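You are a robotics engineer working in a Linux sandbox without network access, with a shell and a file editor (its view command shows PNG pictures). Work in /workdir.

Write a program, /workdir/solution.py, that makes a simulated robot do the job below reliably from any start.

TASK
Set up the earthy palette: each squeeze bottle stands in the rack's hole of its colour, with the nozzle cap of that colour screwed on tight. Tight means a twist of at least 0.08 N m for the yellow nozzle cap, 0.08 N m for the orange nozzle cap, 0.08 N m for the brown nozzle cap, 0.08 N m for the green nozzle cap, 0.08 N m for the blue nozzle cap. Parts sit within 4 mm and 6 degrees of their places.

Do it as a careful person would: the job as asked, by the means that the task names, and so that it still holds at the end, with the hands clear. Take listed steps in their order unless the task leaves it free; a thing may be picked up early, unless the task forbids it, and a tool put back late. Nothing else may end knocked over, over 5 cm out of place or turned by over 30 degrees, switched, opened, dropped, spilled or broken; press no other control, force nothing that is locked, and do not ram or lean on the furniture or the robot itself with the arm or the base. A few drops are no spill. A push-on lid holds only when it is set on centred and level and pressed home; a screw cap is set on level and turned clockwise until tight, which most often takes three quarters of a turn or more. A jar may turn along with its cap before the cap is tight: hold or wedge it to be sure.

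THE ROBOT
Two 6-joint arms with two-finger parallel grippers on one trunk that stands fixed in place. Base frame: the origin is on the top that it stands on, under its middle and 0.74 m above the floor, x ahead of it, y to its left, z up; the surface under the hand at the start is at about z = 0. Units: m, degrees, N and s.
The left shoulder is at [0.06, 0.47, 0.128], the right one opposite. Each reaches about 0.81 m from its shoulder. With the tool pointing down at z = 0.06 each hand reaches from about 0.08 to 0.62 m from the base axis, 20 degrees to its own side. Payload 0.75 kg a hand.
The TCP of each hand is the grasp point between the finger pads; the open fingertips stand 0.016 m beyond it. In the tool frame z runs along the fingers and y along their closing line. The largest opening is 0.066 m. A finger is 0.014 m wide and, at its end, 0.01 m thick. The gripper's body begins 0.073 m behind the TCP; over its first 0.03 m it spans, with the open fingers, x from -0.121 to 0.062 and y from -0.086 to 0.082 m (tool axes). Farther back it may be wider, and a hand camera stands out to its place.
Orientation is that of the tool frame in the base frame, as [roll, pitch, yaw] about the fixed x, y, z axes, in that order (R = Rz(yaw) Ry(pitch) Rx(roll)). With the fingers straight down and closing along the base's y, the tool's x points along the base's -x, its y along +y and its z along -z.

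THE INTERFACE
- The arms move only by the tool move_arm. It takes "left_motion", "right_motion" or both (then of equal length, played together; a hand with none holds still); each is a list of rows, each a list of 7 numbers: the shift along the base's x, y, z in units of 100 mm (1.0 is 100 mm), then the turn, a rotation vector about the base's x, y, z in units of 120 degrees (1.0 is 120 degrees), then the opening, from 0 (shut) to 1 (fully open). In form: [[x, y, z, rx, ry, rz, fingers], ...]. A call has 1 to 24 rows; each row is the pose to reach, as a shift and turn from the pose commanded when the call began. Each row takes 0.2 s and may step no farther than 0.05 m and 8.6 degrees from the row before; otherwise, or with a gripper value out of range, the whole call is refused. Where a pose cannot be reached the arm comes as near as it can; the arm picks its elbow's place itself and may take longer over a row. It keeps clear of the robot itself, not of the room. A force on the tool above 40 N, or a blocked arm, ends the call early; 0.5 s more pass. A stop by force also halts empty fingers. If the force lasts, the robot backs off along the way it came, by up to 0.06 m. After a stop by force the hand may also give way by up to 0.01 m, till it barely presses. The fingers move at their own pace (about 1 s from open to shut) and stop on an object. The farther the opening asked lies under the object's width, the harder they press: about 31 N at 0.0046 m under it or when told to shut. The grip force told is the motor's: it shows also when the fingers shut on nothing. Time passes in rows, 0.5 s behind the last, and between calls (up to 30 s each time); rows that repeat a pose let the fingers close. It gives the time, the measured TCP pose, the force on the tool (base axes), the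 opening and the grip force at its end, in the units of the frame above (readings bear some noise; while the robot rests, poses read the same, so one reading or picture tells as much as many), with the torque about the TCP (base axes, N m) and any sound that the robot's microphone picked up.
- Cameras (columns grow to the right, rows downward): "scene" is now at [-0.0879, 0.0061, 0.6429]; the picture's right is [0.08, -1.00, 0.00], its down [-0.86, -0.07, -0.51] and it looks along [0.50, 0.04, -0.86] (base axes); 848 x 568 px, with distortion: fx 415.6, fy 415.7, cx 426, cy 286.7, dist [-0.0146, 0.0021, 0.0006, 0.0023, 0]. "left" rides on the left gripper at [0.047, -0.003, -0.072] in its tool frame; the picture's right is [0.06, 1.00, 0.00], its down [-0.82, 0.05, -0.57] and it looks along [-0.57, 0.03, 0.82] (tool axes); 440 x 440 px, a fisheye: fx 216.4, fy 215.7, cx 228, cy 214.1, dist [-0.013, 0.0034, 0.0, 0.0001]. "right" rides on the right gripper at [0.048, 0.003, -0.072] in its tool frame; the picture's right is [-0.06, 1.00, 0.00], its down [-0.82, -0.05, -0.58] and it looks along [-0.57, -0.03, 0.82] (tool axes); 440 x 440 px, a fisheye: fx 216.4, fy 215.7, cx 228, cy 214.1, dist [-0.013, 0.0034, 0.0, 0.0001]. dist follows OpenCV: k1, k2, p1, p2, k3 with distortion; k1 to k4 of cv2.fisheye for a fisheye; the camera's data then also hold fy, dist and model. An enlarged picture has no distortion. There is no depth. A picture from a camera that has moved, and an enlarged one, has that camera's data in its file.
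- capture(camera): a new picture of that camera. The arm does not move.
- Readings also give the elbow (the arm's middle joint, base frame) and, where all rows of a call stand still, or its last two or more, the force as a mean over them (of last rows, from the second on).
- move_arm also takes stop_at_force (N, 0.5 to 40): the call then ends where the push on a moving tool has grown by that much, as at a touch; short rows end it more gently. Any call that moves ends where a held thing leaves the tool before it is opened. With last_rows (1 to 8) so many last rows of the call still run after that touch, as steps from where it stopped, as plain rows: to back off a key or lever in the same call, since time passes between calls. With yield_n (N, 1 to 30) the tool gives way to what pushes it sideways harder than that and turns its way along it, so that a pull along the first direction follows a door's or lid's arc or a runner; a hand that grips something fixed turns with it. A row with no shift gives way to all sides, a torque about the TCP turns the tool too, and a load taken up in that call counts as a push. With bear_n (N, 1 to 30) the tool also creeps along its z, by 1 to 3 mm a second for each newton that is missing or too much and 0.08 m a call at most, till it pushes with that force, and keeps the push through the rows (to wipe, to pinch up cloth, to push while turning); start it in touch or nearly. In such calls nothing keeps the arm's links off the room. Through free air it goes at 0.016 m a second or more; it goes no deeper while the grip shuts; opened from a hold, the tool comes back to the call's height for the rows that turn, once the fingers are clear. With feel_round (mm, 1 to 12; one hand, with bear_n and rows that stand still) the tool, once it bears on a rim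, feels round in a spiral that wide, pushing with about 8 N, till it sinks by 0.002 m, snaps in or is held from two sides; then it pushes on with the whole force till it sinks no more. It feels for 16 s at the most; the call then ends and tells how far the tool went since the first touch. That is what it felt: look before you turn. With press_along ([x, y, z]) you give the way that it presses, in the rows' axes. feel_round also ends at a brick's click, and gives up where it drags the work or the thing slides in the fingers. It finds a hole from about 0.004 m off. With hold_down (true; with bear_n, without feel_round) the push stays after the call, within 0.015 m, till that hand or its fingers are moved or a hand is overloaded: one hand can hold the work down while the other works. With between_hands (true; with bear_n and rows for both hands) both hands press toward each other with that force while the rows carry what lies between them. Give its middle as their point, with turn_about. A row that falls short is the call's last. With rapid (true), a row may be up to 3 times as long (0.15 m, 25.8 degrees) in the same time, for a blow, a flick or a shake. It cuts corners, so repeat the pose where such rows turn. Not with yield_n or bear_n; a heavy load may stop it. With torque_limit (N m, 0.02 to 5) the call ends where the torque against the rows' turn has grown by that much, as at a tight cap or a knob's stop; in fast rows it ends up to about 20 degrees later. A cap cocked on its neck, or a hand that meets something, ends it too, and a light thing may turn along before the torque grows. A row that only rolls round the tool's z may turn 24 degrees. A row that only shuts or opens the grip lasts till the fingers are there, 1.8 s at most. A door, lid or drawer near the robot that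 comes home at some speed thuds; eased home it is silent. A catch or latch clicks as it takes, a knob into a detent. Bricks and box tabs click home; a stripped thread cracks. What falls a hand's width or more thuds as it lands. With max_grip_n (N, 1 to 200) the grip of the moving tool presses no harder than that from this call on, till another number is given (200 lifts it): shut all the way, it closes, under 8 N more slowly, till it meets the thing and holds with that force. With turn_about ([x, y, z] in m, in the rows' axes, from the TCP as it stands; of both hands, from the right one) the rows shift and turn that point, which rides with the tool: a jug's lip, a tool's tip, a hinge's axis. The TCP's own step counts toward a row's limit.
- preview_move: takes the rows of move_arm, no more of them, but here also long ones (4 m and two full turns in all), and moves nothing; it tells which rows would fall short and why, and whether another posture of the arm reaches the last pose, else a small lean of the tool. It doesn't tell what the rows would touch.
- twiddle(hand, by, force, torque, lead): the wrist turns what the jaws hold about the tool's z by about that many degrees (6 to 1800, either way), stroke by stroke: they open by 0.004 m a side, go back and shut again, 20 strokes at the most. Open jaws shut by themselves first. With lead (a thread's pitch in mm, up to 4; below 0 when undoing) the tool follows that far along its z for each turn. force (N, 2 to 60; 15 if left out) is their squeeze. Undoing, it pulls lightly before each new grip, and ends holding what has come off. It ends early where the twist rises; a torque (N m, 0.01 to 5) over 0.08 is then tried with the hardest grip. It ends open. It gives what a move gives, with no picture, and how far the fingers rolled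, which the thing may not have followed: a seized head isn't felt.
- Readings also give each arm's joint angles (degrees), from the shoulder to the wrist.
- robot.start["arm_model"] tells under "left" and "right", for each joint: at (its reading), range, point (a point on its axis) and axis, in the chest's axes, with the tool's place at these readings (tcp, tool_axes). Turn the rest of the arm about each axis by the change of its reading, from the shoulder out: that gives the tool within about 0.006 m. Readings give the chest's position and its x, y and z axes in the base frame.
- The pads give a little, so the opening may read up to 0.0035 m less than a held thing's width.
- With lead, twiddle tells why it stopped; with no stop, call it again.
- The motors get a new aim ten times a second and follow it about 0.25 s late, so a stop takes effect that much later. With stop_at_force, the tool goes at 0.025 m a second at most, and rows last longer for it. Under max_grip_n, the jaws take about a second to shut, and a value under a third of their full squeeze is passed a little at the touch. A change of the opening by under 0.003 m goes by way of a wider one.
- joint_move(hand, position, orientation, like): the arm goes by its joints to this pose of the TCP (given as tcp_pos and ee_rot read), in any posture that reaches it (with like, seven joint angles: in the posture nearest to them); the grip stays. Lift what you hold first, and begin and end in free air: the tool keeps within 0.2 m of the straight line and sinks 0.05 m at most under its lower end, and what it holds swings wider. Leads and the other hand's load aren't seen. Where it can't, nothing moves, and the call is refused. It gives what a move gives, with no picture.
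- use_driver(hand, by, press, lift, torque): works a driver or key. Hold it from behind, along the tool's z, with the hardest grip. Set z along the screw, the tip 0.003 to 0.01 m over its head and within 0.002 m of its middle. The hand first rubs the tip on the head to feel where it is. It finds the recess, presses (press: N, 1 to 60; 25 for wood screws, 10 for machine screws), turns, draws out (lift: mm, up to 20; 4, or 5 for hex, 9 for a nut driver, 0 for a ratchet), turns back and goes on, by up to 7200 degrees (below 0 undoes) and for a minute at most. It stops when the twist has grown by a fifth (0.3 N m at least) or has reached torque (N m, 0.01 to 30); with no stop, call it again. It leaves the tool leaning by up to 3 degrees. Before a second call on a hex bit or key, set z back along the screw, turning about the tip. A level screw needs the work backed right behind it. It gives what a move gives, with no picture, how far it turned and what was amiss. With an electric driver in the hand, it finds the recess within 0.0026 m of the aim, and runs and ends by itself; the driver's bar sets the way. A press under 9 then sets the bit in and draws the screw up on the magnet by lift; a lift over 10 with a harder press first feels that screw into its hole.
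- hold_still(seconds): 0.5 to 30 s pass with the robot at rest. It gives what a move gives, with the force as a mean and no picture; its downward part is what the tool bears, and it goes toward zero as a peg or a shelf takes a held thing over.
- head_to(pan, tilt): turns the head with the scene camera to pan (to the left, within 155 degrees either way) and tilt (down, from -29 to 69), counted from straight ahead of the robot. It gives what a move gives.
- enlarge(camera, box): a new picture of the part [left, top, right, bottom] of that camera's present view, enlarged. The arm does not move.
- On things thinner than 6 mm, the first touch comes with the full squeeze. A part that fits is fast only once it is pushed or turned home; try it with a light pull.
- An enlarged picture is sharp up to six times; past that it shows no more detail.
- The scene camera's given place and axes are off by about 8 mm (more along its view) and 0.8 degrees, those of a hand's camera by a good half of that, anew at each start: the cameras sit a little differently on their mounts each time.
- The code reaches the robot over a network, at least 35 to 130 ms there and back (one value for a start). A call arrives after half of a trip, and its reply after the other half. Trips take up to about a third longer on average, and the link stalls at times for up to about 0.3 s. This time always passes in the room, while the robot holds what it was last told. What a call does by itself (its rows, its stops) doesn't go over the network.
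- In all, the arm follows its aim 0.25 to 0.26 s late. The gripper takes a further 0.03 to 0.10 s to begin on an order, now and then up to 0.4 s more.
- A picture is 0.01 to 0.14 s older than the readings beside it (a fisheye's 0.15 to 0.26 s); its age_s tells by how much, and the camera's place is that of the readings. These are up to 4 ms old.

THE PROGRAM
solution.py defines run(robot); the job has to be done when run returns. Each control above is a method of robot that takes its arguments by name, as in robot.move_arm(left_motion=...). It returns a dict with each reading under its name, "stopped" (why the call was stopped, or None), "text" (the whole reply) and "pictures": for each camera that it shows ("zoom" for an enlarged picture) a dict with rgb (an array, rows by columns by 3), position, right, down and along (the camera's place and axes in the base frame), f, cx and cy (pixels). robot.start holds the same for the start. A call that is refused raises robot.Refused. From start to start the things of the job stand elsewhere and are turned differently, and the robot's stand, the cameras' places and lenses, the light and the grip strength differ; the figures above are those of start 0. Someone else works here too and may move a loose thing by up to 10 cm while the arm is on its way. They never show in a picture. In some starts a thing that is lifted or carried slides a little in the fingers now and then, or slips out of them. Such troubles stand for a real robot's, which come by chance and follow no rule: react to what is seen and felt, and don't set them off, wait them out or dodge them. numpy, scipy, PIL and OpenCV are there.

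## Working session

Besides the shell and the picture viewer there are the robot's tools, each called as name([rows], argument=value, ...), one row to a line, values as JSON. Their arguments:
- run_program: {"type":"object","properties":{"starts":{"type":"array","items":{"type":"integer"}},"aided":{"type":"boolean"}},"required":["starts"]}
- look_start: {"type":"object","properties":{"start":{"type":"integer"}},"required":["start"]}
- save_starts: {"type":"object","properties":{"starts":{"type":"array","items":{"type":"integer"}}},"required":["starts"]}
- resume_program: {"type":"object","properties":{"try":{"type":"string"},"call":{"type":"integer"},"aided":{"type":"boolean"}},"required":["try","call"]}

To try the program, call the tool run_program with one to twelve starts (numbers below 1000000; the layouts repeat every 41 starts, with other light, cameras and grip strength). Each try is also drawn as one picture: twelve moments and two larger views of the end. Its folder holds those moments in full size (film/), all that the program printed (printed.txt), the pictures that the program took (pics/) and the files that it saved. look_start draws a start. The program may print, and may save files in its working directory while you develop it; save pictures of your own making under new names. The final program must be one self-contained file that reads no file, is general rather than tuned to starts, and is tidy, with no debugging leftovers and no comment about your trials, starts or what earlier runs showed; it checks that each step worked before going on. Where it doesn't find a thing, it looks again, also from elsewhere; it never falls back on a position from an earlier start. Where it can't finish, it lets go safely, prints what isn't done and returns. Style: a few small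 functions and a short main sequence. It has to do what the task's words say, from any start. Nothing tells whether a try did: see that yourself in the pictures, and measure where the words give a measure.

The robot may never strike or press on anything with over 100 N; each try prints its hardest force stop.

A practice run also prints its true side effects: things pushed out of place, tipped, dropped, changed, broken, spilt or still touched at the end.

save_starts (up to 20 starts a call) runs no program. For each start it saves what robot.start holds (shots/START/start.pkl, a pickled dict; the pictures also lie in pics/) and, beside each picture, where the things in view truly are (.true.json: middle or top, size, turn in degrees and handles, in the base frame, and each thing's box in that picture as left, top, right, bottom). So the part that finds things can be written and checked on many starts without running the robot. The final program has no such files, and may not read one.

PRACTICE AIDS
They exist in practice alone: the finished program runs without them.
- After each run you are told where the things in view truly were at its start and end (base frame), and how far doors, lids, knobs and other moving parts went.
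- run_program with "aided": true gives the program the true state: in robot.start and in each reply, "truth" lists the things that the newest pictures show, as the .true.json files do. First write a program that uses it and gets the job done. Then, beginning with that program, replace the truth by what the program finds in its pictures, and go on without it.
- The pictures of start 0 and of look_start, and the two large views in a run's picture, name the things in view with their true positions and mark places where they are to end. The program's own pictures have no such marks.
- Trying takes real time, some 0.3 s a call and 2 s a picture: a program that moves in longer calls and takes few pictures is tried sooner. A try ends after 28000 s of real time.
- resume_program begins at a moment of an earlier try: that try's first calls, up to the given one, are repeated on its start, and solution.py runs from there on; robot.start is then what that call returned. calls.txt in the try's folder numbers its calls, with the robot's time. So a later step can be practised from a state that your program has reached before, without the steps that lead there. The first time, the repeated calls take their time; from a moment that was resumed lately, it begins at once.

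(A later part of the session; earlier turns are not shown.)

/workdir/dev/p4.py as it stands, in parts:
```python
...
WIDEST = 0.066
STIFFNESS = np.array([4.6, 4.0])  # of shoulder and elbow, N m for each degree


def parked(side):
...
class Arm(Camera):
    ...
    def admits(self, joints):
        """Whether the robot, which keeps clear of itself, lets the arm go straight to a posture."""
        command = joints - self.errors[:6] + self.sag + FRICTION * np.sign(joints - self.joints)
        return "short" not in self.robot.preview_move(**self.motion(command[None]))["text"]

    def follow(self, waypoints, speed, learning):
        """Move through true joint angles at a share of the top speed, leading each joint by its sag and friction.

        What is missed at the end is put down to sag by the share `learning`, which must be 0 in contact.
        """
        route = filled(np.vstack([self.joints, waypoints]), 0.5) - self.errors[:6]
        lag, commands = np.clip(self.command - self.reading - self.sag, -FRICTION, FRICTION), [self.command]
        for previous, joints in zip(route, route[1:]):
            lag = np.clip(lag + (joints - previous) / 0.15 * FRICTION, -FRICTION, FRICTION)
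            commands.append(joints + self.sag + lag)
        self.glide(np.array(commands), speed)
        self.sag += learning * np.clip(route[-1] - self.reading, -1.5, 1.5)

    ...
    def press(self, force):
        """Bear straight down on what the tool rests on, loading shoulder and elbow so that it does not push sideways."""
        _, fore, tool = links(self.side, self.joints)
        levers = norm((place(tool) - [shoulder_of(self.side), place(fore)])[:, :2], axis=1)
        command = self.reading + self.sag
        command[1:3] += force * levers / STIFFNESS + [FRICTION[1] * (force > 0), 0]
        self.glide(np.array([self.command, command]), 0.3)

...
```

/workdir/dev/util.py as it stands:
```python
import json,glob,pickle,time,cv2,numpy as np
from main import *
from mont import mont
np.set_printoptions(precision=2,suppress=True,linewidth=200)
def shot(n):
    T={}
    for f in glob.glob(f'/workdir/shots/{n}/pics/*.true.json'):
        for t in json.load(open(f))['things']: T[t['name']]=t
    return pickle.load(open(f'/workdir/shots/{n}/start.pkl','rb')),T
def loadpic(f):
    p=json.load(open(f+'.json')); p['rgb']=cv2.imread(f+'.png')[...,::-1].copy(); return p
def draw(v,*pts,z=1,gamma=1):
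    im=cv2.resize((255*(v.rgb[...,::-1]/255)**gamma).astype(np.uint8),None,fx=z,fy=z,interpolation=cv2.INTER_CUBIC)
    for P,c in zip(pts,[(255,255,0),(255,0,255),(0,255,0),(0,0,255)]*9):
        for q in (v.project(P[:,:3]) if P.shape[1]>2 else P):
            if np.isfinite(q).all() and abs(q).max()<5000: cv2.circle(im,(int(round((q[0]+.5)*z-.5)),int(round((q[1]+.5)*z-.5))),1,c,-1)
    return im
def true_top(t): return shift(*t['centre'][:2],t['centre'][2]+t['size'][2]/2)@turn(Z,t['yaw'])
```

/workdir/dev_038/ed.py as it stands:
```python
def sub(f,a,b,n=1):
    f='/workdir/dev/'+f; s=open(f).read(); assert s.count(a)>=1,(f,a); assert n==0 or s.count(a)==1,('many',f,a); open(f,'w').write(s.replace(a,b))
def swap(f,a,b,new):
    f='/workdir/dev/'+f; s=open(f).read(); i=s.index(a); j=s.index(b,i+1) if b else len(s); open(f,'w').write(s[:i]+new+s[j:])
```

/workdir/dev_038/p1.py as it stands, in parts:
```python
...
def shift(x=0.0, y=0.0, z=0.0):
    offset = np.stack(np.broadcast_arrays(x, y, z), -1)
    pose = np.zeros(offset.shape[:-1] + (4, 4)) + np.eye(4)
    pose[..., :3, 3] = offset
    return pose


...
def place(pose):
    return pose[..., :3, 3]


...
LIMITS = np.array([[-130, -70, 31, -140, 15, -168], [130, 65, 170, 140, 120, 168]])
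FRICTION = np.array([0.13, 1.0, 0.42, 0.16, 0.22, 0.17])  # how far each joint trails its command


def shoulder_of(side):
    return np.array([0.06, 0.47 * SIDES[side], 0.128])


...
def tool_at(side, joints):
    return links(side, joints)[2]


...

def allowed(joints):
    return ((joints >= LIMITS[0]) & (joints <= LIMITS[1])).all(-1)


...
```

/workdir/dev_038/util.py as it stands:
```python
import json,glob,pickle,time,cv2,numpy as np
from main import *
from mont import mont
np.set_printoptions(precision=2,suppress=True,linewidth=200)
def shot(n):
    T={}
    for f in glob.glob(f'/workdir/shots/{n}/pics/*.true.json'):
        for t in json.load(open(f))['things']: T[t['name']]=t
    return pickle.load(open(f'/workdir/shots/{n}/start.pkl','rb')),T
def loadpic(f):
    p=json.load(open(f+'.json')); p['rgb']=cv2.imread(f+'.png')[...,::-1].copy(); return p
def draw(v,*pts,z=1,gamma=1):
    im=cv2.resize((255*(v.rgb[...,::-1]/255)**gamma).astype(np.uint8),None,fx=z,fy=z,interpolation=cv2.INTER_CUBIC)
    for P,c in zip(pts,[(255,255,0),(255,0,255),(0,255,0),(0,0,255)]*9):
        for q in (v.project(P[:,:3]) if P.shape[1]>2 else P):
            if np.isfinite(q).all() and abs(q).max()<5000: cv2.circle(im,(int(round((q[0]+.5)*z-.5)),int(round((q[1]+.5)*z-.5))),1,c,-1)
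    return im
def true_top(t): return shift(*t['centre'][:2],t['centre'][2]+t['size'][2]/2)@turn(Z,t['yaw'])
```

```bash
cd /workdir/dev; cat p6.py p7.py
```

```text
# ---------------------------------------------------------------- finding the things

def erase_known(cell, view, without=None):
    """Blank out the colours of what is known to be there."""
    mast = np.vstack([circle(0.06)[:, :3], circle(0.04, -0.04, z=0.3)[:, :3]])
    rack = carry(cell.rack @ shift(z=np.array([0, -RACK[2]])), rectangle(*RACK[:2] + 0.003)[:, :3]).reshape(-1, 3)
    for points in (rack, carry(cell.leaflet, LEAFLET_OUTLINE[:, :3]), mast):
        view.erase(points)
    for thing, pose in cell.things().items():
        if thing != without:
            view.erase(carry(pose, np.vstack([circle(radius + 0.003, z=height)[:, :3] for height, radius in thing.shape.profile])))


def grounded(cell, shape, pose, eye):
    """The pose moved along the line of sight until the thing rests on the board, or else on the table."""
    rise = middle_of(shape, resting(shape, np.zeros(3), 0, tilt_of(pose)))[2]
    on_board = slid_to_height(shape, pose, eye, BOARD[2] + rise)
    return on_board if cell.floor_at(middle_of(shape, on_board)) else slid_to_height(shape, pose, eye, rise)


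def locate(cell, view, thing, point, reach):
    """The pose in which a loose thing rests near a point, or None if the picture does not show it there."""
    shape, eye = thing.shape, place(view.pose)
    erase_known(cell, view, thing)
    view.block(cell.thing_balls(thing))
    last_yaw = heading(cell.loose.get(thing, np.eye(4))[:3, 2])
    yaws, leans = (np.r_[0, values] for values in grid(last_yaw + np.arange(0, 360, 10), shape.rests[1:]))
    poses = shift(*point) @ turn(Z, yaws) @ turn(Y, leans) @ shift(z=-shape.length / 2)
    matches = match_colour(view, thing, np.array([grounded(cell, shape, pose, eye) for pose in poses]), reach)
    best = {(round(tilt_of(pose)), pose[:3, 2] @ matches[0][2][:3, 2] > 0): rank for rank, (_, _, pose) in reversed(list(enumerate(matches)))}
    fits = [(fit_thing(view, thing, grounded(cell, shape, pose, eye), (0.004, 0.004, 0.002, 1.5, 1.5, 10)), merit / matches[0][0])
            for merit, cover, pose in (matches[rank] for rank in {0, 1, *best.values()}) if cover > 0.1 and merit > 0.6 * matches[0][0]]
    fit, _ = max(fits, key=lambda pair: pair[0].share + pair[1] / 2, default=(None, 0))
    if fit is None or cell.over_rack(middle_of(shape, fit.pose)) or fit.share < max(0.42, fit_in_place(cell, view, thing).share):
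        return None
    lean = tilt_of(fit.pose) * (tilt_of(fit.pose) > 20)
    yaw = heading(fit.pose[:3, 2]) * (lean > 0)
    return shift(*middle_of(shape, fit.pose)) @ turn(Z, yaw) @ turn(Y, lean) @ shift(z=-shape.length / 2)


def still_there(view, thing, pose):
    """Whether a picture shows a thing's colour just where it is thought to be."""
    _, cover, match = match_colour(view, thing, pose[None], 0.015)[0]
    return cover > 0.25 and norm(place(match) - place(pose)) < 0.006


def patches(cell, view, thing):
    """Points over the table behind which a picture shows most of a thing's colour."""
    plane, window = shift(0.3, 0, 0.03), round(thing.shape.radius / 0.0015)
    flat = cv2.blur(flatten(view, view.shows(COLOURS.index(thing.colour)), plane, 0.75, 0.003), (window, window))
    y, x = 0.003 * (np.indices(flat.shape) - len(flat) // 2)
    points = carry(plane, np.dstack([x, y, 0 * x]))
    flat *= ((points[..., :2] > cell.table[0]) & (points[..., :2] < cell.table[1])).all(-1)
    for _ in range(3):
        _, peak, _, spot = cv2.minMaxLoc(flat)
        if peak > 0.2:
            yield points[spot[::-1]]
        cv2.circle(flat, spot, 2 * window, 0, -1)


def search(cell, camera, thing):
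    """Look for a thing lying or standing loose in a camera's last picture."""
    erase_known(cell, camera.view, thing)
    for point in patches(cell, camera.view, thing):
        pose = locate(cell, camera.close_up(point) if camera is cell.head else camera.view, thing, point, 0.7 * thing.shape.length)
        if pose is not None:
            cell.loose[thing] = pose
            return


def fit_in_place(cell, view, thing):
    """How a bottle in its hole, or a cap on its bottle, fits a picture; the share is 0 without its colour there."""
    view.block(cell.thing_balls(thing))
    fit = fit_thing(view, thing, cell.goal(thing), (0.002, 0.002, 0.002, 1, 1, 1))
    there = fit.share and norm(place(fit.pose) - place(cell.goal(thing))) < 0.007
    return fit if there and match_colour(view, thing, fit.pose[None], 0.002)[0][1] > 0.1 else fit._replace(share=0.0)


def track_rack(cell, view):
    """Follow the rack if it has been shifted."""
    view.block(cell.thing_balls())
    fit = fit_outline(view, RACK_OUTLINE, cell.rack, FLAT, (4, 2, 1.5))
    if fit.share < 0.5:
        fit = max(fit, find_rack(view, cell.rack, 0.13, np.arange(-45, 46, 2.5), FLAT), key=lambda one: one.share)
    if fit.share > 0.35:
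        cell.rack = fit.pose


def survey(cell):
    """With the arms parked, check on the loose things, and look for all that are not where they were."""
    view = cell.head.look()
    view.in_front = cell.robot_balls()
    track_rack(cell, view)
    doubted = [thing for thing, pose in cell.loose.items() if not still_there(view, thing, pose)]
    for thing in doubted + cell.missing():
        search(cell, cell.head, thing)
    for thing in cell.missing():
        if fit_in_place(cell, cell.head.close_up(place(cell.goal(thing))), thing).share > 0.45:
            cell.placed.add(thing)


def sweep(cell):
    """Look for missing things with the hands' cameras, from above the whole table."""
    for arm in cell.arms:
        for x, y, yaw in ((0.4, 0.32, 0), (0.4, 0.14, -45), (0.22, 0.14, -45), (0.22, 0.14, -150), (0.4, 0.32, 130)):
            joints = joints_for(arm.side, hand_pose(np.array([x, y * SIDES[arm.side], 0.24]), yaw * SIDES[arm.side]))
            if cell.missing() and allowed(joints) and clearance(cell, arm, joints[None], hand_balls(WIDEST))[0] > 0.02:
                travel(cell, arm, joints)
                arm.look()
                for thing in cell.missing():
                    search(cell, arm, thing)
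        park(cell, arm)


# ---------------------------------------------------------------- planning

HOVER = 0.07
ANGLES = np.arange(-150, 151, 10)  # between the fingers and the axis of what they hold
Grasps = namedtuple("Grasps", "cost tool opening")  # arrays over arms and ANGLES
Move = namedtuple("Move", "cost thing arm grasp release target final")


def clearance(cell, arm, joints, hand, things=None):
    """For each posture, the least gap to all else.

    Everything but the fingers counts as 12 mm thicker. Table and board are known so well that gaps to them count fourfold.
    """
    balls = arm_balls(arm.side, joints, hand)
    upper, first = len(UPPER_BALLS), len(UPPER_BALLS) + len(FORE_BALLS)
    centres, radii = balls[..., :3], balls[..., 3] + 0.012 * (np.arange(balls.shape[1]) < first + FINGERS.start)
    others = np.vstack([cell.robot_balls(arm), cell.thing_balls() if things is None else things])
    gaps = np.array([(cdist(row, others[:, :3]) - others[:, 3]).min(1) for row in centres])
    gaps = np.min([gaps] + [box_gap(box, centres) for box in cell.boxes()], 0)
    own = norm(centres[:, first:, None] - centres[:, None, :upper], axis=-1) - radii[:, None, :upper]
    gaps[:, first:] = np.minimum(gaps[:, first:], own.min(-1))
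    floor = np.minimum(centres[..., 2], box_gap(slab(cell.board, BOARD), centres))
    return np.minimum(gaps - radii, 4 * (floor - radii)).min(1)


def gap_at(cell, arm, tool, things=None):
    """The clearance of the hand, as open as it is, at one pose; far below zero if that is out of reach."""
    joints = joints_for(arm.side, tool)
    return clearance(cell, arm, joints[None], hand_balls(arm.width), things)[0] if np.isfinite(joints).all() else -1.0


def hand_and_load(arm):
    hand = hand_balls(max(arm.width, arm.opening))
    return np.vstack([hand, moved_balls(arm.hold, thing_balls(arm.held.shape))]) if arm.held else hand


def detours(side, joints):
    """A posture, and others with the tool raised and drawn in or pushed out."""
    tool = tool_at(side, joints)
    lift, out = grid((0.03, 0.08, 0.14), (0, -0.07, 0.07, 0.14))
    offsets = np.outer(lift, UP) + np.outer(out, turn(Z, joints[0])[:3, 0])
    others = np.clip(joints_for(side, within_reach(side, shift(*offsets.T) @ tool)), *LIMITS)
    return np.vstack([joints, others[np.abs(others - joints).max(1) < 70]])


def find_route(cell, arm, start, goal, hand):
    """The shortest way between postures that keeps well clear, else the clearest; None if all of them touch."""
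    routes = [np.array([start, one, two, goal]) for one in detours(arm.side, start) for two in detours(arm.side, goal)]
    routes.sort(key=lambda route: norm(np.diff(route, axis=0)[:, :3], axis=1).sum())
    best, least = None, -0.02
    for route in routes:
        path = filled(route, 2.5)
        gaps = clearance(cell, arm, path, hand)
        gone = np.r_[0, np.cumsum(norm(np.diff(place(tool_at(arm.side, path)), axis=0), axis=1))]
        spare = (gaps - np.minimum(np.minimum(gaps[0] + 0.1 * gone, gaps[-1] + 0.1 * (gone[-1] - gone)), 0.025)).min()
        if spare > least and gaps.min() > min(gaps[0], gaps[-1], 0.005) - 0.003:
            best, least = route, spare
        if least > -0.002:
            break
    return best


def travel(cell, arm, goal):
    route = find_route(cell, arm, arm.joints, goal, hand_and_load(arm)) if np.isfinite(goal).all() else None
    if route is None:
        raise Setback(f"there is no free way for the {arm.side} arm")
    arm.follow(route[1:], 0.7, 1.0)


def park(cell, arm):
    if np.abs(arm.joints - parked(arm.side)).max() > 6:
        travel(cell, arm, parked(arm.side))


def strain(joints):
    """A cost for postures near the ends of the joints' ranges, above all for a stretched elbow."""
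    stretch = np.maximum(52 - joints[..., 2], 0) / 6
    return (((joints - LIMITS.mean(0)) / (LIMITS[1] - LIMITS.mean(0))) ** 4).sum(-1) + stretch ** 2


def rate_grasps(cell, thing, pose, angles=ANGLES, pitch=12, ahead=False):
    """For each arm and angle, the best way to have a thing between the fingers at a pose and to come from above."""
    shape = thing.shape
    things = np.vstack([cell.thing_balls(thing, ahead), moved_balls(pose, thing_balls(shape))])
    size = (len(cell.arms), len(ANGLES))
    grasps = Grasps(np.full(size, np.inf), np.zeros(size + (4, 4)), np.zeros(size))
    angle, spin = grid(angles, np.arange(0, 360, pitch))
    tools = pose @ hand_pose(shape.pinch * UP, spin, angle)
    tilts, slopes = 180 - tilt_of(tools), np.abs(tools[:, 2, 1])
    for index, arm in enumerate(cell.arms):
        joints = joints_for(arm.side, within_reach(arm.side, above(tools, HOVER * np.linspace(0, 1, 3)[:, None])))
        usable = allowed(joints).all(0) & allowed(joints_for(arm.side, above(tools, shape.overlap + 0.005)))
        usable &= (slopes < 0.45) & (tilts < 65)
        for opening in (2 * shape.radius + 0.024, 2 * shape.radius + 0.01) if usable.any() else ():
            gaps = clearance(cell, arm, joints[:, usable].reshape(-1, 6), hand_balls(opening), things).reshape(3, -1).min(0)
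            costs = 1 + (np.maximum(0.011 - gaps, 0) / 0.004) ** 2 + (tilts[usable] / 45) ** 2 + strain(joints[:, usable]).max(0)
            costs += 3 * slopes[usable] + 3 * (cdist(joints[1, usable], cell.mishaps, "chebyshev") < 14).sum(1)
            for which, gap, cost in zip(np.flatnonzero(usable), gaps, costs):
                slot = index, np.searchsorted(ANGLES, angle[which])
                if gap > -0.003 and cost < grasps.cost[slot]:
                    grasps.cost[slot], grasps.tool[slot], grasps.opening[slot] = cost, tools[which], opening
            usable[usable] = gaps < 0.005
            if not usable.any():
                break
    return grasps


def tipping_back(grasps):
    """The grasps for setting down a cap, which may lean by 20 degrees: it drops back on to its foot."""
    steps = np.arange(3)[:, None]
    sources = np.arange(len(ANGLES)) - np.sign(ANGLES) * np.minimum(steps, np.abs(ANGLES) // 10)
    costs = grasps.cost[:, sources] + 1.5 * steps
    chosen = np.arange(len(costs))[:, None], sources[costs.argmin(1), np.arange(len(ANGLES))]
    return Grasps(costs.min(1), grasps.tool[chosen], grasps.opening[chosen])


def free_spots(cell, thing, room):
    """Level places, well spread, with some room round them."""
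    x, y = grid(np.arange(0.1, 0.52, 0.015), np.arange(-0.42, 0.43, 0.015))
    points = np.c_[x, y, 0 * x + 0.035]
    balls = np.vstack([cell.robot_balls(), cell.thing_balls(thing)])
    gaps = np.min([(cdist(points, balls[:, :3]) - balls[:, 3]).min(1)] + [box_gap(box, points) for box in cell.boxes()], 0)
    usable = (gaps > room + 0.025) & (np.abs(cell.board_gap(points)) > room + 0.008)
    points[:, 2] = cell.floor_at(points)
    spots = []
    for point in points[usable][np.argsort(0.2 * np.abs(y[usable]) - np.minimum(gaps[usable], room + 0.05))]:
        if all(norm(point - spot) > 0.045 + 0.2 * abs(point[1]) for spot in spots):
            spots.append(point)
    return spots


def plan_move(cell, thing, stages):
    """The first move of the cheapest way to bring a thing to its place by way of so many stops; None if there is none.

    At a stop it is stood up, so that it can be gripped anew, or with two stops also laid down turned round.
    """
    shape, holder = thing.shape, [arm for arm in cell.arms if arm.held == thing]
    stops = [cell.goal(thing)]
    if stages > 0:
        stops += [resting(shape, spot, 0, 0) for spot in free_spots(cell, thing, shape.radius)]
    if stages > 1:
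        stops += [resting(shape, spot, yaw, lean) for spot in free_spots(cell, thing, shape.length / 2)[:10]
                  for yaw in range(0, 360, 45) for lean in shape.rests[1:]]
    takes = [rate_grasps(cell, thing, stops[0], ANGLES if shape is BOTTLE else [0])]
    takes += [rate_grasps(cell, thing, stop, pitch=30, ahead=shape is CAP) for stop in stops[1:]]
    leaves = [tipping_back(take) if shape is CAP and stop is not stops[0] and tilt_of(stop) < 1 else take
              for stop, take in zip(stops, takes)]
    take, leave = (np.array([grasps.cost for grasps in part]) for part in (takes, leaves))
    remaining = np.r_[0, np.full(len(stops) - 1, np.inf)]
    for _ in range(stages):
        remaining[1:] = (take[1:] + (leave + remaining[:, None, None]).min(0)).min((1, 2))
    if holder or shape is CAP and Thing(thing.colour, BOTTLE) not in cell.placed:
        remaining = np.r_[np.inf, np.minimum(remaining[1:], 100)]
    first = holding(cell, holder[0]) if holder else rate_grasps(cell, thing, cell.loose[thing])
    totals = first.cost + leave + remaining[:, None, None]
    stop, *slot = np.unravel_index(totals.argmin(), totals.shape)
    grasp, release = (Grasps(*(part[tuple(slot)] for part in grasps)) for grasps in (first, leaves[stop]))
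    move = Move(totals.min(), thing, cell.arms[slot[0]], grasp, release, stops[stop], stop == 0)
    return move if np.isfinite(move.cost) else None


def holding(cell, arm):
    """The grasp that an arm already has, as the only one there is."""
    cost = np.full((len(cell.arms), len(ANGLES)), np.inf)
    angle = np.degrees(np.arctan2(arm.hold[0, 2], -arm.hold[2, 2]))
    cost[cell.arms.index(arm), np.abs(ANGLES - angle).argmin()] = 0
    return Grasps(cost, cost, cost)


def hemmed_in(cell, cap):
    """Whether a loose cap would be hard to get at, and harder than now, with all bottles in the rack."""
    later = rate_grasps(cell, cap, cell.loose[cap], ahead=True).cost.min()
    return later > 8 and later > rate_grasps(cell, cap, cell.loose[cap]).cost.min() + 3


def next_move(cell, things):
    """An easy move that brings one of the things nearer to its place, with as few stops as will do; or None."""
    direct = [move for thing in things if (move := plan_move(cell, thing, 0)) and move.cost < 9]
    if direct:
        return min(direct, key=lambda move: move.cost)
    for stages, good_enough in ((1, 24), (2, np.inf)):
        for thing in things:
            move = plan_move(cell, thing, stages)
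            if move and move.cost < good_enough:
                return move
    return None
```

```bash
cd /workdir/dev; cat p8.py p9.py; cat build.py; cat t39.py
```

```text
# ---------------------------------------------------------------- handling

def hover_over(cell, arm, tool):
    """Go to above a tool pose and take a picture from there."""
    travel(cell, arm, joints_for(arm.side, within_reach(arm.side, above(tool, HOVER))))
    return arm.look()


def descend(arm, tool, height, tolerance):
    """Come straight down to some height over a tool pose."""
    arm.settle(above(tool, HOVER - 0.01), 0.003)
    arm.settle(above(tool, height), tolerance)


def rise(arm):
    arm.line(above(arm.tool, HOVER), learning=0.0)


def clamp(arm, thing):
    """Shut the fingers, and check that the thing is between them."""
    arm.grip(0)
    if abs(arm.width - 2 * thing.shape.radius + 0.001) > 0.003:
        raise Setback(f"the fingers did not close on the {thing.colour} {thing.shape.name}")


def admitted(cell, arm, thing, tool):
    """The grasp, or one like it that the robot admits: rolled round the thing, slid along it, shallower or tighter."""
    pose = cell.loose[thing]
    roll, slide, back = grid((0, -6, 6, -12, 12, -18, 18), np.array([0, -0.11, 0.11]) * thing.shape.length, (0, 0.003))
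    tools = pose @ shift(z=slide) @ turn(Z, roll) @ inv(pose) @ tool @ shift(z=-back)
    for opening in (arm.opening, 2 * thing.shape.radius + 0.006):
        if opening != arm.opening:
            arm.grip(opening)
        for tool, joints in zip(tools, joints_for(arm.side, above(tools, -0.002))):
            if np.isfinite(joints).all() and gap_at(cell, arm, tool, cell.thing_balls(thing)) > -0.006 and arm.admits(joints):
                return tool
    raise Setback(f"there is no room to grip the {thing.colour} {thing.shape.name}")


def pick(cell, move):
    """Look at a loose thing from close by, grip it and lift it."""
    arm, thing, expected = move.arm, move.thing, cell.loose[move.thing]
    arm.opening = move.grasp.opening
    view = hover_over(cell, arm, move.grasp.tool)
    pose = locate(cell, view, thing, middle_of(thing.shape, expected), 0.025)
    if pose is None and not still_there(view, thing, expected):
        cell.forget(thing)
        search(cell, arm, thing)
        raise Setback(f"the {thing.colour} {thing.shape.name} is no longer there")
    cell.loose[thing] = pose = expected if pose is None else pose
    change = step_between(expected, pose)
    if norm(change[:3]) > 0.015 or norm(change[3:]) > 15:
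        raise Setback(f"the {thing.colour} {thing.shape.name} lies otherwise than expected")
    tool = admitted(cell, arm, thing, pose @ inv(expected) @ move.grasp.tool)
    descend(arm, tool, 0, 0.0015)
    clamp(arm, thing)
    cell.forget(thing)
    arm.held, arm.hold = thing, inv(tool) @ pose
    rise(arm)


def check_hold(arm, view):
    """Measure how the held thing sits between the fingers, where it may have slid or swung; False if that is not seen."""
    thing, tool = arm.held, arm.tool
    if arm.width < 2 * thing.shape.radius - 0.005:
        raise Setback(f"the {thing.colour} {thing.shape.name} has left the fingers")
    slide, swing = grid((0, -0.006, 0.006, 0.013, 0.02), (0, -6, 6, -12, 12, -20, 20, -30, 30))
    swings = tool @ shift(z=PINCH + slide) @ turn(Y, swing) @ shift(z=-PINCH) @ arm.hold
    guesses = [*(shift(z=-np.array([0, 0.004, 0.008])) @ tool @ arm.hold), match_colour(view, thing, swings, 0.012)[0][2]]
    fits = [fit_thing(view, thing, pose, (0.004, 0.001, 0.004, 1, 5, 1), tool) for pose in guesses]
    fit = fits[np.argmax([fit.share + bonus for fit, bonus in zip(fits, (0.06, 0.04, 0.03, 0))])]
    if fit.share > 0.3:
        arm.hold = inv(tool) @ fit.pose
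    view.in_front = np.vstack([view.in_front, moved_balls(tool @ arm.hold, thing_balls(thing.shape))])
    return fit.share > 0.3


def aligned(cell, arm, target, planned):
    """The tool pose nearest to a planned one that brings the held thing to a target."""
    axis = np.cross((planned @ arm.hold)[:3, 2], target[:3, 2])
    tool = nudge(np.r_[0, 0, 0, unit(axis) * np.degrees(np.arcsin(norm(axis)))]) @ planned
    tool = shift(*(place(target) - place(tool @ arm.hold))) @ tool
    if gap_at(cell, arm, tool) < -0.006:
        raise Setback(f"the {arm.held.colour} {arm.held.shape.name} cannot be put down as it is held")
    return tool


def let_go(arm, opening):
    arm.grip(opening)
    arm.held = None
    rise(arm)


def set_down(cell, move):
    """Put the held thing down on a free spot."""
    arm, thing, tool = move.arm, move.thing, move.release.tool
    check_hold(arm, hover_over(cell, arm, tool))
    if thing.shape is BOTTLE:
        tool = aligned(cell, arm, move.target, tool)
    middle, lean = middle_of(thing.shape, tool @ arm.hold), tilt_of(tool @ arm.hold)
    spot = middle_of(thing.shape, move.target) * [1, 1, 0] + UP * cell.floor_at(place(move.target))
    tool = shift(*(middle_of(thing.shape, resting(thing.shape, spot, 0, lean)) - middle)) @ tool
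    descend(arm, tool, 0.008, 0.002)
    arm.line(shift(z=-0.001) @ tool, 0.15, 0.0)
    cell.loose[thing] = move.target
    let_go(arm, move.release.opening)


def sink(arm, tool, target):
    """Lower a part from just over its place, each step only if the one before met no resistance; True if it went in."""
    overlap = arm.held.shape.overlap
    for depth in (min(overlap / 2, 0.01), overlap, overlap + 0.001):
        arm.line(shift(z=overlap - depth) @ tool, 0.2, 0.0)
        trailing = place(arm.tool)[2] - place(tool)[2] - (overlap - depth)
        if trailing > 0.0015 + overlap / 6 + depth / 20:
            check_hold(arm, arm.look())
            return place(arm.tool @ arm.hold)[2] - place(target)[2] < 0.4 * overlap
    return True


def check_rack(cell, view, thing, target):
    """Check that a thing's place in the rack is still where it was planned for."""
    track_rack(cell, view)
    if norm(place(cell.goal(thing)) - place(target)) > 0.012:
        raise Setback("the rack has been moved")


def neck_of(cell, view, thing):
    """Where a cap sits when it is slipped over its bottle's neck, as a picture shows that."""
    bottle = Thing(thing.colour, BOTTLE)
    view.block(cell.thing_balls(bottle))
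    fit = fit_thing(view, bottle, cell.goal(bottle), (0.0015, 0.0015, 0.0003, 1.5, 1.5, 1))
    if fit.share < 0.35:
        cell.forget(bottle)
        raise Setback(f"the {thing.colour} bottle is not seen in its hole")
    return shift(*place(fit.pose @ shift(z=BOTTLE.length - CAP.overlap)))


def fit_in(cell, move):
    """Put the held bottle into its hole, or slip the held cap over its bottle's neck."""
    arm, thing, shape = move.arm, move.thing, move.thing.shape
    for attempt in range(4):
        view = hover_over(cell, arm, move.release.tool @ shift(-0.012))
        if not check_hold(arm, view):
            raise Setback(f"the {thing.colour} {shape.name} does not sit well in the fingers")
        check_rack(cell, view, thing, move.target)
        target = cell.goal(thing) if shape is BOTTLE else neck_of(cell, view, thing)
        arm.settle(shift(z=HOVER - 0.01) @ aligned(cell, arm, target, move.release.tool), 0.003)
        for x, y in [(0, 0), *circle(0.002 if shape is BOTTLE else 0.001, count=3)[:, :2] * (-1) ** attempt]:
            tool = shift(x, y) @ aligned(cell, arm, target, move.release.tool)
            arm.settle(shift(z=shape.overlap + 0.005) @ tool, 0.001)
            if sink(arm, tool, target):
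                cell.placed.add(thing)
                return let_go(arm, move.release.opening)
            arm.line(shift(z=shape.overlap + 0.018) @ tool, learning=0.0)
    raise Setback(f"the {thing.colour} {shape.name} did not go into its place")


# ---------------------------------------------------------------- screwing on

CAP_OPENING, TIGHT = 0.042, 0.14  # the twist that is aimed at leaves a margin for the wrist's own friction


def plan_strokes(cell, cap):
    """The arm that can best turn a cap, its tool pose at the start of a stroke and the length of a stroke."""
    options, twists = [], np.arange(-160, 161, 10)
    for arm in cell.arms:
        joints = np.tile(joints_for(arm.side, hand_pose(place(cell.goal(cap)) + CAP.pinch * UP, 0)), (len(twists), 1))
        joints[:, 5] = twists
        if allowed(joints[0]):
            free = clearance(cell, arm, joints, hand_balls(CAP_OPENING), cell.thing_balls(cap)) > 0.003
            for run in np.split(np.arange(len(twists)), np.flatnonzero(np.diff(free)) + 1):
                if free[run[0]] and len(run) > 3:
                    stroke = np.ptp(twists[run])
                    options.append((stroke - 30 * strain(joints[len(twists) // 2]), arm, tool_at(arm.side, joints[run[0]]), stroke))
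    if not options:
        raise Setback(f"no hand has room to turn the {cap.colour} cap")
    return max(options, key=lambda option: option[0])[1:]


def stroke(arm, turned, room, force):
    """Turn a cap clockwise while bearing on it; gives how far it has turned in all, and whether it is tight."""
    start, twists = arm.joints, [0, 0, 0]
    try:
        arm.press(force)
        while room > 0 and np.mean(twists[-3:]) < TIGHT:
            angle = min(room, max(FULL_THREAD - 20 - turned, 20))
            arm.spin(angle)
            turned, room = turned + angle, room - angle
            twists.append(arm.twist)
    except Setback:
        arm.follow(np.r_[start[:5], arm.joints[5]], 0.2, 0.0)  # the arm may have backed off with the bottle
        raise
    arm.press(0)
    return turned, np.mean(twists[-3:]) >= TIGHT


def tighten(cell, cap):
    """Screw a cap down; bearing on it keeps the bottle from turning along until the twist is well over what is asked."""
    (arm, tool, room), target = plan_strokes(cell, cap), cell.goal(cap)
    arm.opening = CAP_OPENING
    view = hover_over(cell, arm, tool)
    check_rack(cell, view, cap, target)
    seen = fit_in_place(cell, view, cap)
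    tool = shift(*(place(seen.pose if seen.share > 0.35 else cell.goal(cap)) - place(target))[:2]) @ tool
    descend(arm, tool, 0, 0.001)
    cell.forget(cap)
    clamp(arm, cap)
    cell.placed.add(cap)
    turned = 0
    while turned < 2.5 * FULL_THREAD:
        turned, tight = stroke(arm, turned, room, np.interp(turned / FULL_THREAD, (0.5, 0.85, 1.3, 2), (15, 20, 24, 27)))
        if tight:
            cell.tight.add(cap)
            return let_go(arm, CAP_OPENING)
        arm.grip(CAP_OPENING)
        arm.spin(-room)
        arm.settle(shift(z=-THREAD * min(turned / FULL_THREAD, 1)) @ tool, 0.001)
        clamp(arm, cap)
    raise Setback(f"the {cap.colour} cap did not get tight")


# ---------------------------------------------------------------- the job

def recover(cell):
    """After a setback: open a hand that holds nothing, lift it clear and park both arms."""
    for arm in cell.arms:
        if arm.held and arm.width < 2 * arm.held.shape.radius - 0.005:
            arm.held = None
        if np.abs(arm.joints - parked(arm.side)).max() > 6:
            cell.mishaps = np.vstack([cell.mishaps, arm.joints])
            if not arm.held and arm.opening == 0:
                arm.grip(min(arm.width + 0.015, WIDEST))
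            if place(arm.tool)[2] < 0.2:
                rise(arm)
            park(cell, arm)
    for arm in cell.arms:
        arm.anchor()


def take_stock(cell):
    """Park the arms and bring what is known of the things up to date."""
    if cell.holes is None:
        calibrate(cell)
    for arm in cell.arms:
        park(cell, arm)
    survey(cell)
    if cell.missing() and not cell.held() and cell.sweeps < 3:
        cell.sweeps += 1
        sweep(cell)


def choose_move(cell):
    """Bottles go before caps, but for caps that the bottles would hem in."""
    if cell.held():
        return next_move(cell, cell.held())
    bottles, caps = ([thing for thing in cell.loose if thing.shape is shape] for shape in (BOTTLE, CAP))
    return (next_move(cell, [cap for cap in caps if bottles and hemmed_in(cell, cap)]) or next_move(cell, bottles)
            or next_move(cell, [cap for cap in caps if Thing(cap.colour, BOTTLE) in cell.placed]))


def next_step(cell):
    """Do the next thing that the job needs; False if there is nothing more that can be done."""
    slack = [thing for thing in THINGS if thing.shape is CAP and thing in cell.placed - cell.tight]
    if slack and not cell.held():
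        tighten(cell, slack[0])
        return True
    move = choose_move(cell)
    if move is None:
        return False
    if not cell.held():
        pick(cell, move)
    (fit_in if move.final else set_down)(cell, move)
    return True


def put_away(cell, arm):
    """Lower what a hand is left holding until it touches what lies below, and let go."""
    if arm.held:
        load = moved_balls(arm.tool @ arm.hold, thing_balls(arm.held.shape))
        with suppress(Setback):
            arm.line(shift(z=-np.min(load[:, 2] - load[:, 3] - cell.floor_at(load[:, :3]))) @ arm.tool, 0.15, 0.0)
        with suppress(Setback):
            let_go(arm, min(arm.width + 0.015, WIDEST))


def run(robot):
    cell, patience, upset = Cell(robot), 21, False
    for _ in range(80):
        try:
            if upset:
                recover(cell)
            upset = False
            take_stock(cell)
            if not cell.undone() or patience <= 0:
                break
            if not next_step(cell):
                patience, cell.sweeps = patience - 7, 0
        except (Setback, robot.Refused) as setback:
            print("Setback:", setback)
            patience, upset = patience - 1, True
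    for arm in cell.arms:
        put_away(cell, arm)
    undone = ", ".join(f"{thing.colour} {thing.shape.name}" for thing in cell.undone())
    print("Not done: " + undone if undone else "Done.")
import glob,sys
s=''.join(open(f).read() for f in sorted(glob.glob('/workdir/dev/p[0-9].py'))).rstrip()+'\n'
open('/workdir/dev/main.py','w').write(s)
if len(sys.argv)>1: open('/workdir/solution.py','w').write(s+(open('/workdir/dev/harness.py').read() if sys.argv[1]=='dev' else ''))
from util import *
import sys
def load(f):
    out=[]; h=open(f,'rb')
    while True:
        try: out.append(pickle.load(h))
        except EOFError: return out
D=[m for r in sys.argv[1:] for d in glob.glob('/workdir/runs/%s_*'%r) for m in load(d+'/moves.bin')]
R=[]
for m in D:
    if m['learning']!=.5: continue
    t=tool_at(m['side'],m['reading']); L=norm((place(t@shift(z=-.1))-shoulder_of(m['side']))[:2])
    g=tool_at(m['side'],m['route'][-1]); dist=norm(place(g)-place(tool_at(m['side'],m['route'][0])))
    R.append([L,dist*1000,norm(place(g)-place(t))*1000,*((m['route'][-1]-m['reading'])*np.sign(m['route'][-1]-m['route'][0]))[1:3],*abs(m['route'][-1]-m['route'][0])[1:3]])
R=np.array(R); print(len(D),len(R))
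for name,sel in (('long',R[:,1]>8),('short',R[:,1]<=8)):
  for lo in (.1,.2,.3,.4,.45,.5):
    hi={.1:.2,.2:.3,.3:.4,.4:.45,.45:.5,.5:.7}[lo]; k=sel&(R[:,0]>=lo)&(R[:,0]<hi)
    ks=k&(R[:,5]>.15); ke=k&(R[:,6]>.15)
    if k.sum()>3: print(name,lo,k.sum(),'miss',np.percentile(R[k,2],[50,90,99]),'short by: shoulder %.2f±%.2f elbow %.2f±%.2f'%(R[ks,3].mean(),R[ks,3].std(),R[ke,4].mean(),R[ke,4].std()))
```

```bash
cd /workdir/dev; cp -r /workdir/dev /workdir/dev_040 2>/dev/null; cat harness.py | head -120; OMP_NUM_THREADS=1 python t39.py 040 039
```

```text
# ================================================================ HARNESS (development only)
import traceback, pickle, sys
np.set_printoptions(precision=1, suppress=True, linewidth=200)
H = {"truth": {}, "clock": 0, "file": None, "cell": None}


def log(*a):
    print("%4.0f" % H["clock"], *a, file=H["file"], flush=True)


def tname(t):
    return f"{t.colour} {'squeeze bottle' if t.shape is BOTTLE else 'nozzle cap'}"


def short(t):
    return t.colour[:2] + t.shape.name[0].upper()


def terr(t, pose):
    tr = H["truth"].get(tname(t))
    if tr is None or pose is None:
        return "-"
    return f"{(carry(H.get('frame', np.eye(4)), middle_of(t.shape, pose)[None])[0] - tr['centre']) * 1000} tilt {tilt_of(pose):.0f}/{tr['tilt']}"


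def rack_err(pose):
    t = H["truth"].get("paint bottle rack")
    return "-" if t is None else step_between(shift(*t["centre"][:2], 0.048) @ turn(Z, t["yaw"]), pose) * [1e3, 1e3, 1e3, 1, 1, 1]


class Spy:
    def __init__(self, robot):
        self.robot, self.start, self.Refused = robot, robot.start, robot.Refused
        self.take(robot.start)

    def take(self, reply):
        H["clock"], H["reply"] = reply.get("clock", H["clock"]), reply
        H["fresh"] = {t["name"] for t in reply.get("truth") or []}
        for t in reply.get("truth") or []:
            H["truth"][t["name"]] = t
        if "sound" in reply["text"].lower() or "heard" in reply["text"].lower():
            log("SOUND", [l for l in reply["text"].split("\n") if "sound" in l.lower() or "heard" in l.lower()])
        if "out of reach" in reply["text"].lower():
            log("SHORT", [l[:200] for l in reply["text"].split("\n") if "short" in l.lower()])
        return reply

    def __getattr__(self, name):
        H["calls"] = H.get("calls", 0) + 1

        def call(**kw):
            reply = self.take(getattr(self.robot, name)(**kw))
            for side in SIDES:
                if side + "_motion" in kw and name == "move_arm":
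                    print(H["calls"], "%.1f" % H["clock"], side[0], len(kw[side + "_motion"]), np.array(reply[side + "_tcp_pos"]) * 1000, "q", np.delete(reply[side + "_joint angles"], 2),
                          "F", reply[side + "_contact_force"], "T", reply[side + "_ft_torque"], "w %.1f" % (1000 * reply[side + "_grip_width"]), (reply["stopped"] or "")[:90], file=H["trace"], flush=True)
            return reply
        return call


def wrap(name, after=None, before=None, owner=None):
    space = globals()
    inner = getattr(owner, name) if owner else space[name]

    def outer(*a, **k):
        if before:
            before(*a, **k)
        r = inner(*a, **k)
        if after:
            after(r, *a, **k)
        return r
    setattr(owner, name, outer) if owner else space.__setitem__(name, outer)


def keep(view, **more):
    H["kept"] = H.get("kept", 0) + 1
    data = dict(view.__dict__, **more)
    data["rgb"] = data["rgb"].astype(np.uint8)
    for k in ("tones", "paints", "light"):
        data.pop(k, None)
    data["truth"] = dict(H["truth"])
    pickle.dump(data, open("v%03d.pkl" % H["kept"], "wb"))
    return "v%03d" % H["kept"]


def cell_state(cell):
    return dict(rack=cell.rack, board=cell.board, leaflet=cell.leaflet, table=cell.table, loose={short(t): p for t, p in cell.loose.items()},
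                placed=[short(t) for t in cell.placed], tight=[short(t) for t in cell.tight])


def after_cal(r, cell):
    log("  sightings", H["cal"], "holes ok", np.allclose(list(cell.holes.values()), HOLES_X))
    for c in [cell.head, *cell.arms]:
        log("  cal", c.name, c.errors * np.where(c.DOUBT < 0.1, 1000, 1), c.grey)
    t = H["truth"].get("paint bottle rack")
    if t:
        H["frame"] = shift(*(np.array([*t["centre"][:2], 0.048]) - place(cell.rack)))
    lf, bd = H["truth"].get("palette leaflet"), H["truth"].get("bottle work board")
    log("  rack", rack_err(cell.rack), "board", bd and (place(cell.board) - bd["centre"]) * 1000, "leaflet", lf and (place(cell.leaflet) - lf["centre"]) * 1000, "table", cell.table.ravel() * 1000)


def on_sink(r, arm, tool, target):
    t = arm.held
    tr, tb = H["truth"].get(tname(t)), H["truth"].get(tname(Thing(t.colour, BOTTLE)))
    rel = "" if tr is None or t.shape is BOTTLE else f"true rel {(np.array(tr['centre']) - tb['centre']) * 1000} tilts {tr['tilt']} {tb['tilt']}"
    log("   sink", r, (place(arm.tool) - place(tool)) * 1000, rel)


def on_glide(r, arm, commands, speed):
    import sys
    up = sys._getframe(2).f_locals
    if "route" in up:
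        pickle.dump(dict(side=arm.side, t=H["clock"], route=up["route"], lag=up["lag"], learning=up["learning"], sag=arm.sag.copy(), command=arm.command, reading=arm.reading, held=arm.held and short(arm.held)), H["moves"])
        H["moves"].flush()


wrap("glide", on_glide, owner=Arm)
wrap("calibrate", after_cal)
wrap("find_rack", lambda r, view, *a: log("  find_rack %.2f" % r.share, rack_err(r.pose)))
5549 2786
long 0.1 17 miss [2.16 3.29 3.83] short by: shoulder -0.45±0.28 elbow 0.01±0.18
long 0.2 105 miss [2.   3.35 4.51] short by: shoulder -0.31±0.25 elbow -0.02±0.24
long 0.3 255 miss [1.33 2.49 4.21] short by: shoulder -0.06±0.22 elbow 0.03±0.24
long 0.4 196 miss [1.58 2.63 3.69] short by: shoulder 0.09±0.23 elbow 0.05±0.28
long 0.45 284 miss [1.9  3.56 5.85] short by: shoulder 0.17±0.29 elbow 0.08±0.37
long 0.5 222 miss [2.48 5.75 8.68] short by: shoulder 0.23±0.41 elbow 0.06±0.58
short 0.1 16 miss [1.48 2.57 2.89] short by: shoulder -0.47±0.26 elbow 0.09±0.17
short 0.2 75 miss [1.2  2.09 2.68] short by: shoulder -0.14±0.21 elbow 0.01±0.17
short 0.3 250 miss [1.18 2.22 3.47] short by: shoulder -0.04±0.21 elbow 0.08±0.18
short 0.4 296 miss [1.14 2.03 2.96] short by: shoulder 0.07±0.16 elbow 0.04±0.22
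short 0.45 522 miss [1.34 2.79 4.5 ] short by: shoulder 0.15±0.19 elbow 0.04±0.26
short 0.5 548 miss [1.72 3.71 6.71] short by: shoulder 0.22±0.24 elbow 0.07±0.40
```

```bash
cd /workdir/dev; cat > e6.py <<'EOF'
from ed import *
sub('p1.py','''FRICTION = np.array([0.13, 1.0, 0.42, 0.16, 0.22, 0.17])  # how far each joint trails its command
''','')
sub('p1.py','''def allowed(joints):''','''def friction(side, joints):
    """How far each joint trails its command; the shoulder's share grows with the lever of the arm's weight."""
    lever = norm((place(tool_at(side, joints) @ shift(z=-0.1)) - shoulder_of(side))[:2])
    return np.array([0.13, 0.3 + 1.8 * lever, 0.43, 0.16, 0.22, 0.17])


def allowed(joints):''')
sub('p4.py','self.sag + FRICTION * np.sign(joints - self.joints)','self.sag + friction(self.side, joints) * np.sign(joints - self.joints)')
sub('p4.py','''        lag, commands = np.clip(self.command - self.reading - self.sag, -FRICTION, FRICTION), [self.command]
        for previous, joints in zip(route, route[1:]):
            lag = np.clip(lag + (joints - previous) / 0.15 * FRICTION, -FRICTION, FRICTION)
''','''        lag, commands = self.command - self.reading - self.sag, [self.command]
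        for previous, joints in zip(route, route[1:]):
            most = friction(self.side, joints)
            lag = np.clip(np.clip(lag, -most, most) + (joints - previous) / 0.15 * most, -most, most)
''')
sub('p4.py','[FRICTION[1] * (force > 0), 0]','[BREAKAWAY * (force > 0), 0]')
sub('p4.py','''STIFFNESS = np.array([4.6, 4.0])  # of shoulder and elbow, N m for each degree
''','''STIFFNESS = np.array([4.6, 4.0])  # of shoulder and elbow, N m for each degree
BREAKAWAY = 1.0  # the lead that the shoulder takes up before it pushes
''')
EOF
python e6.py; grep -n FRICTION *.py | grep -v '^main\|^e[0-9]' | head; python build.py dev; cd ..; python -c "import solution"
```

```text
t38.py:24:        if abs(m['lag'][j])>.99*FRICTION[j] and abs(mv)>.5 and np.sign(mv)==np.sign(m['lag'][j]):
```

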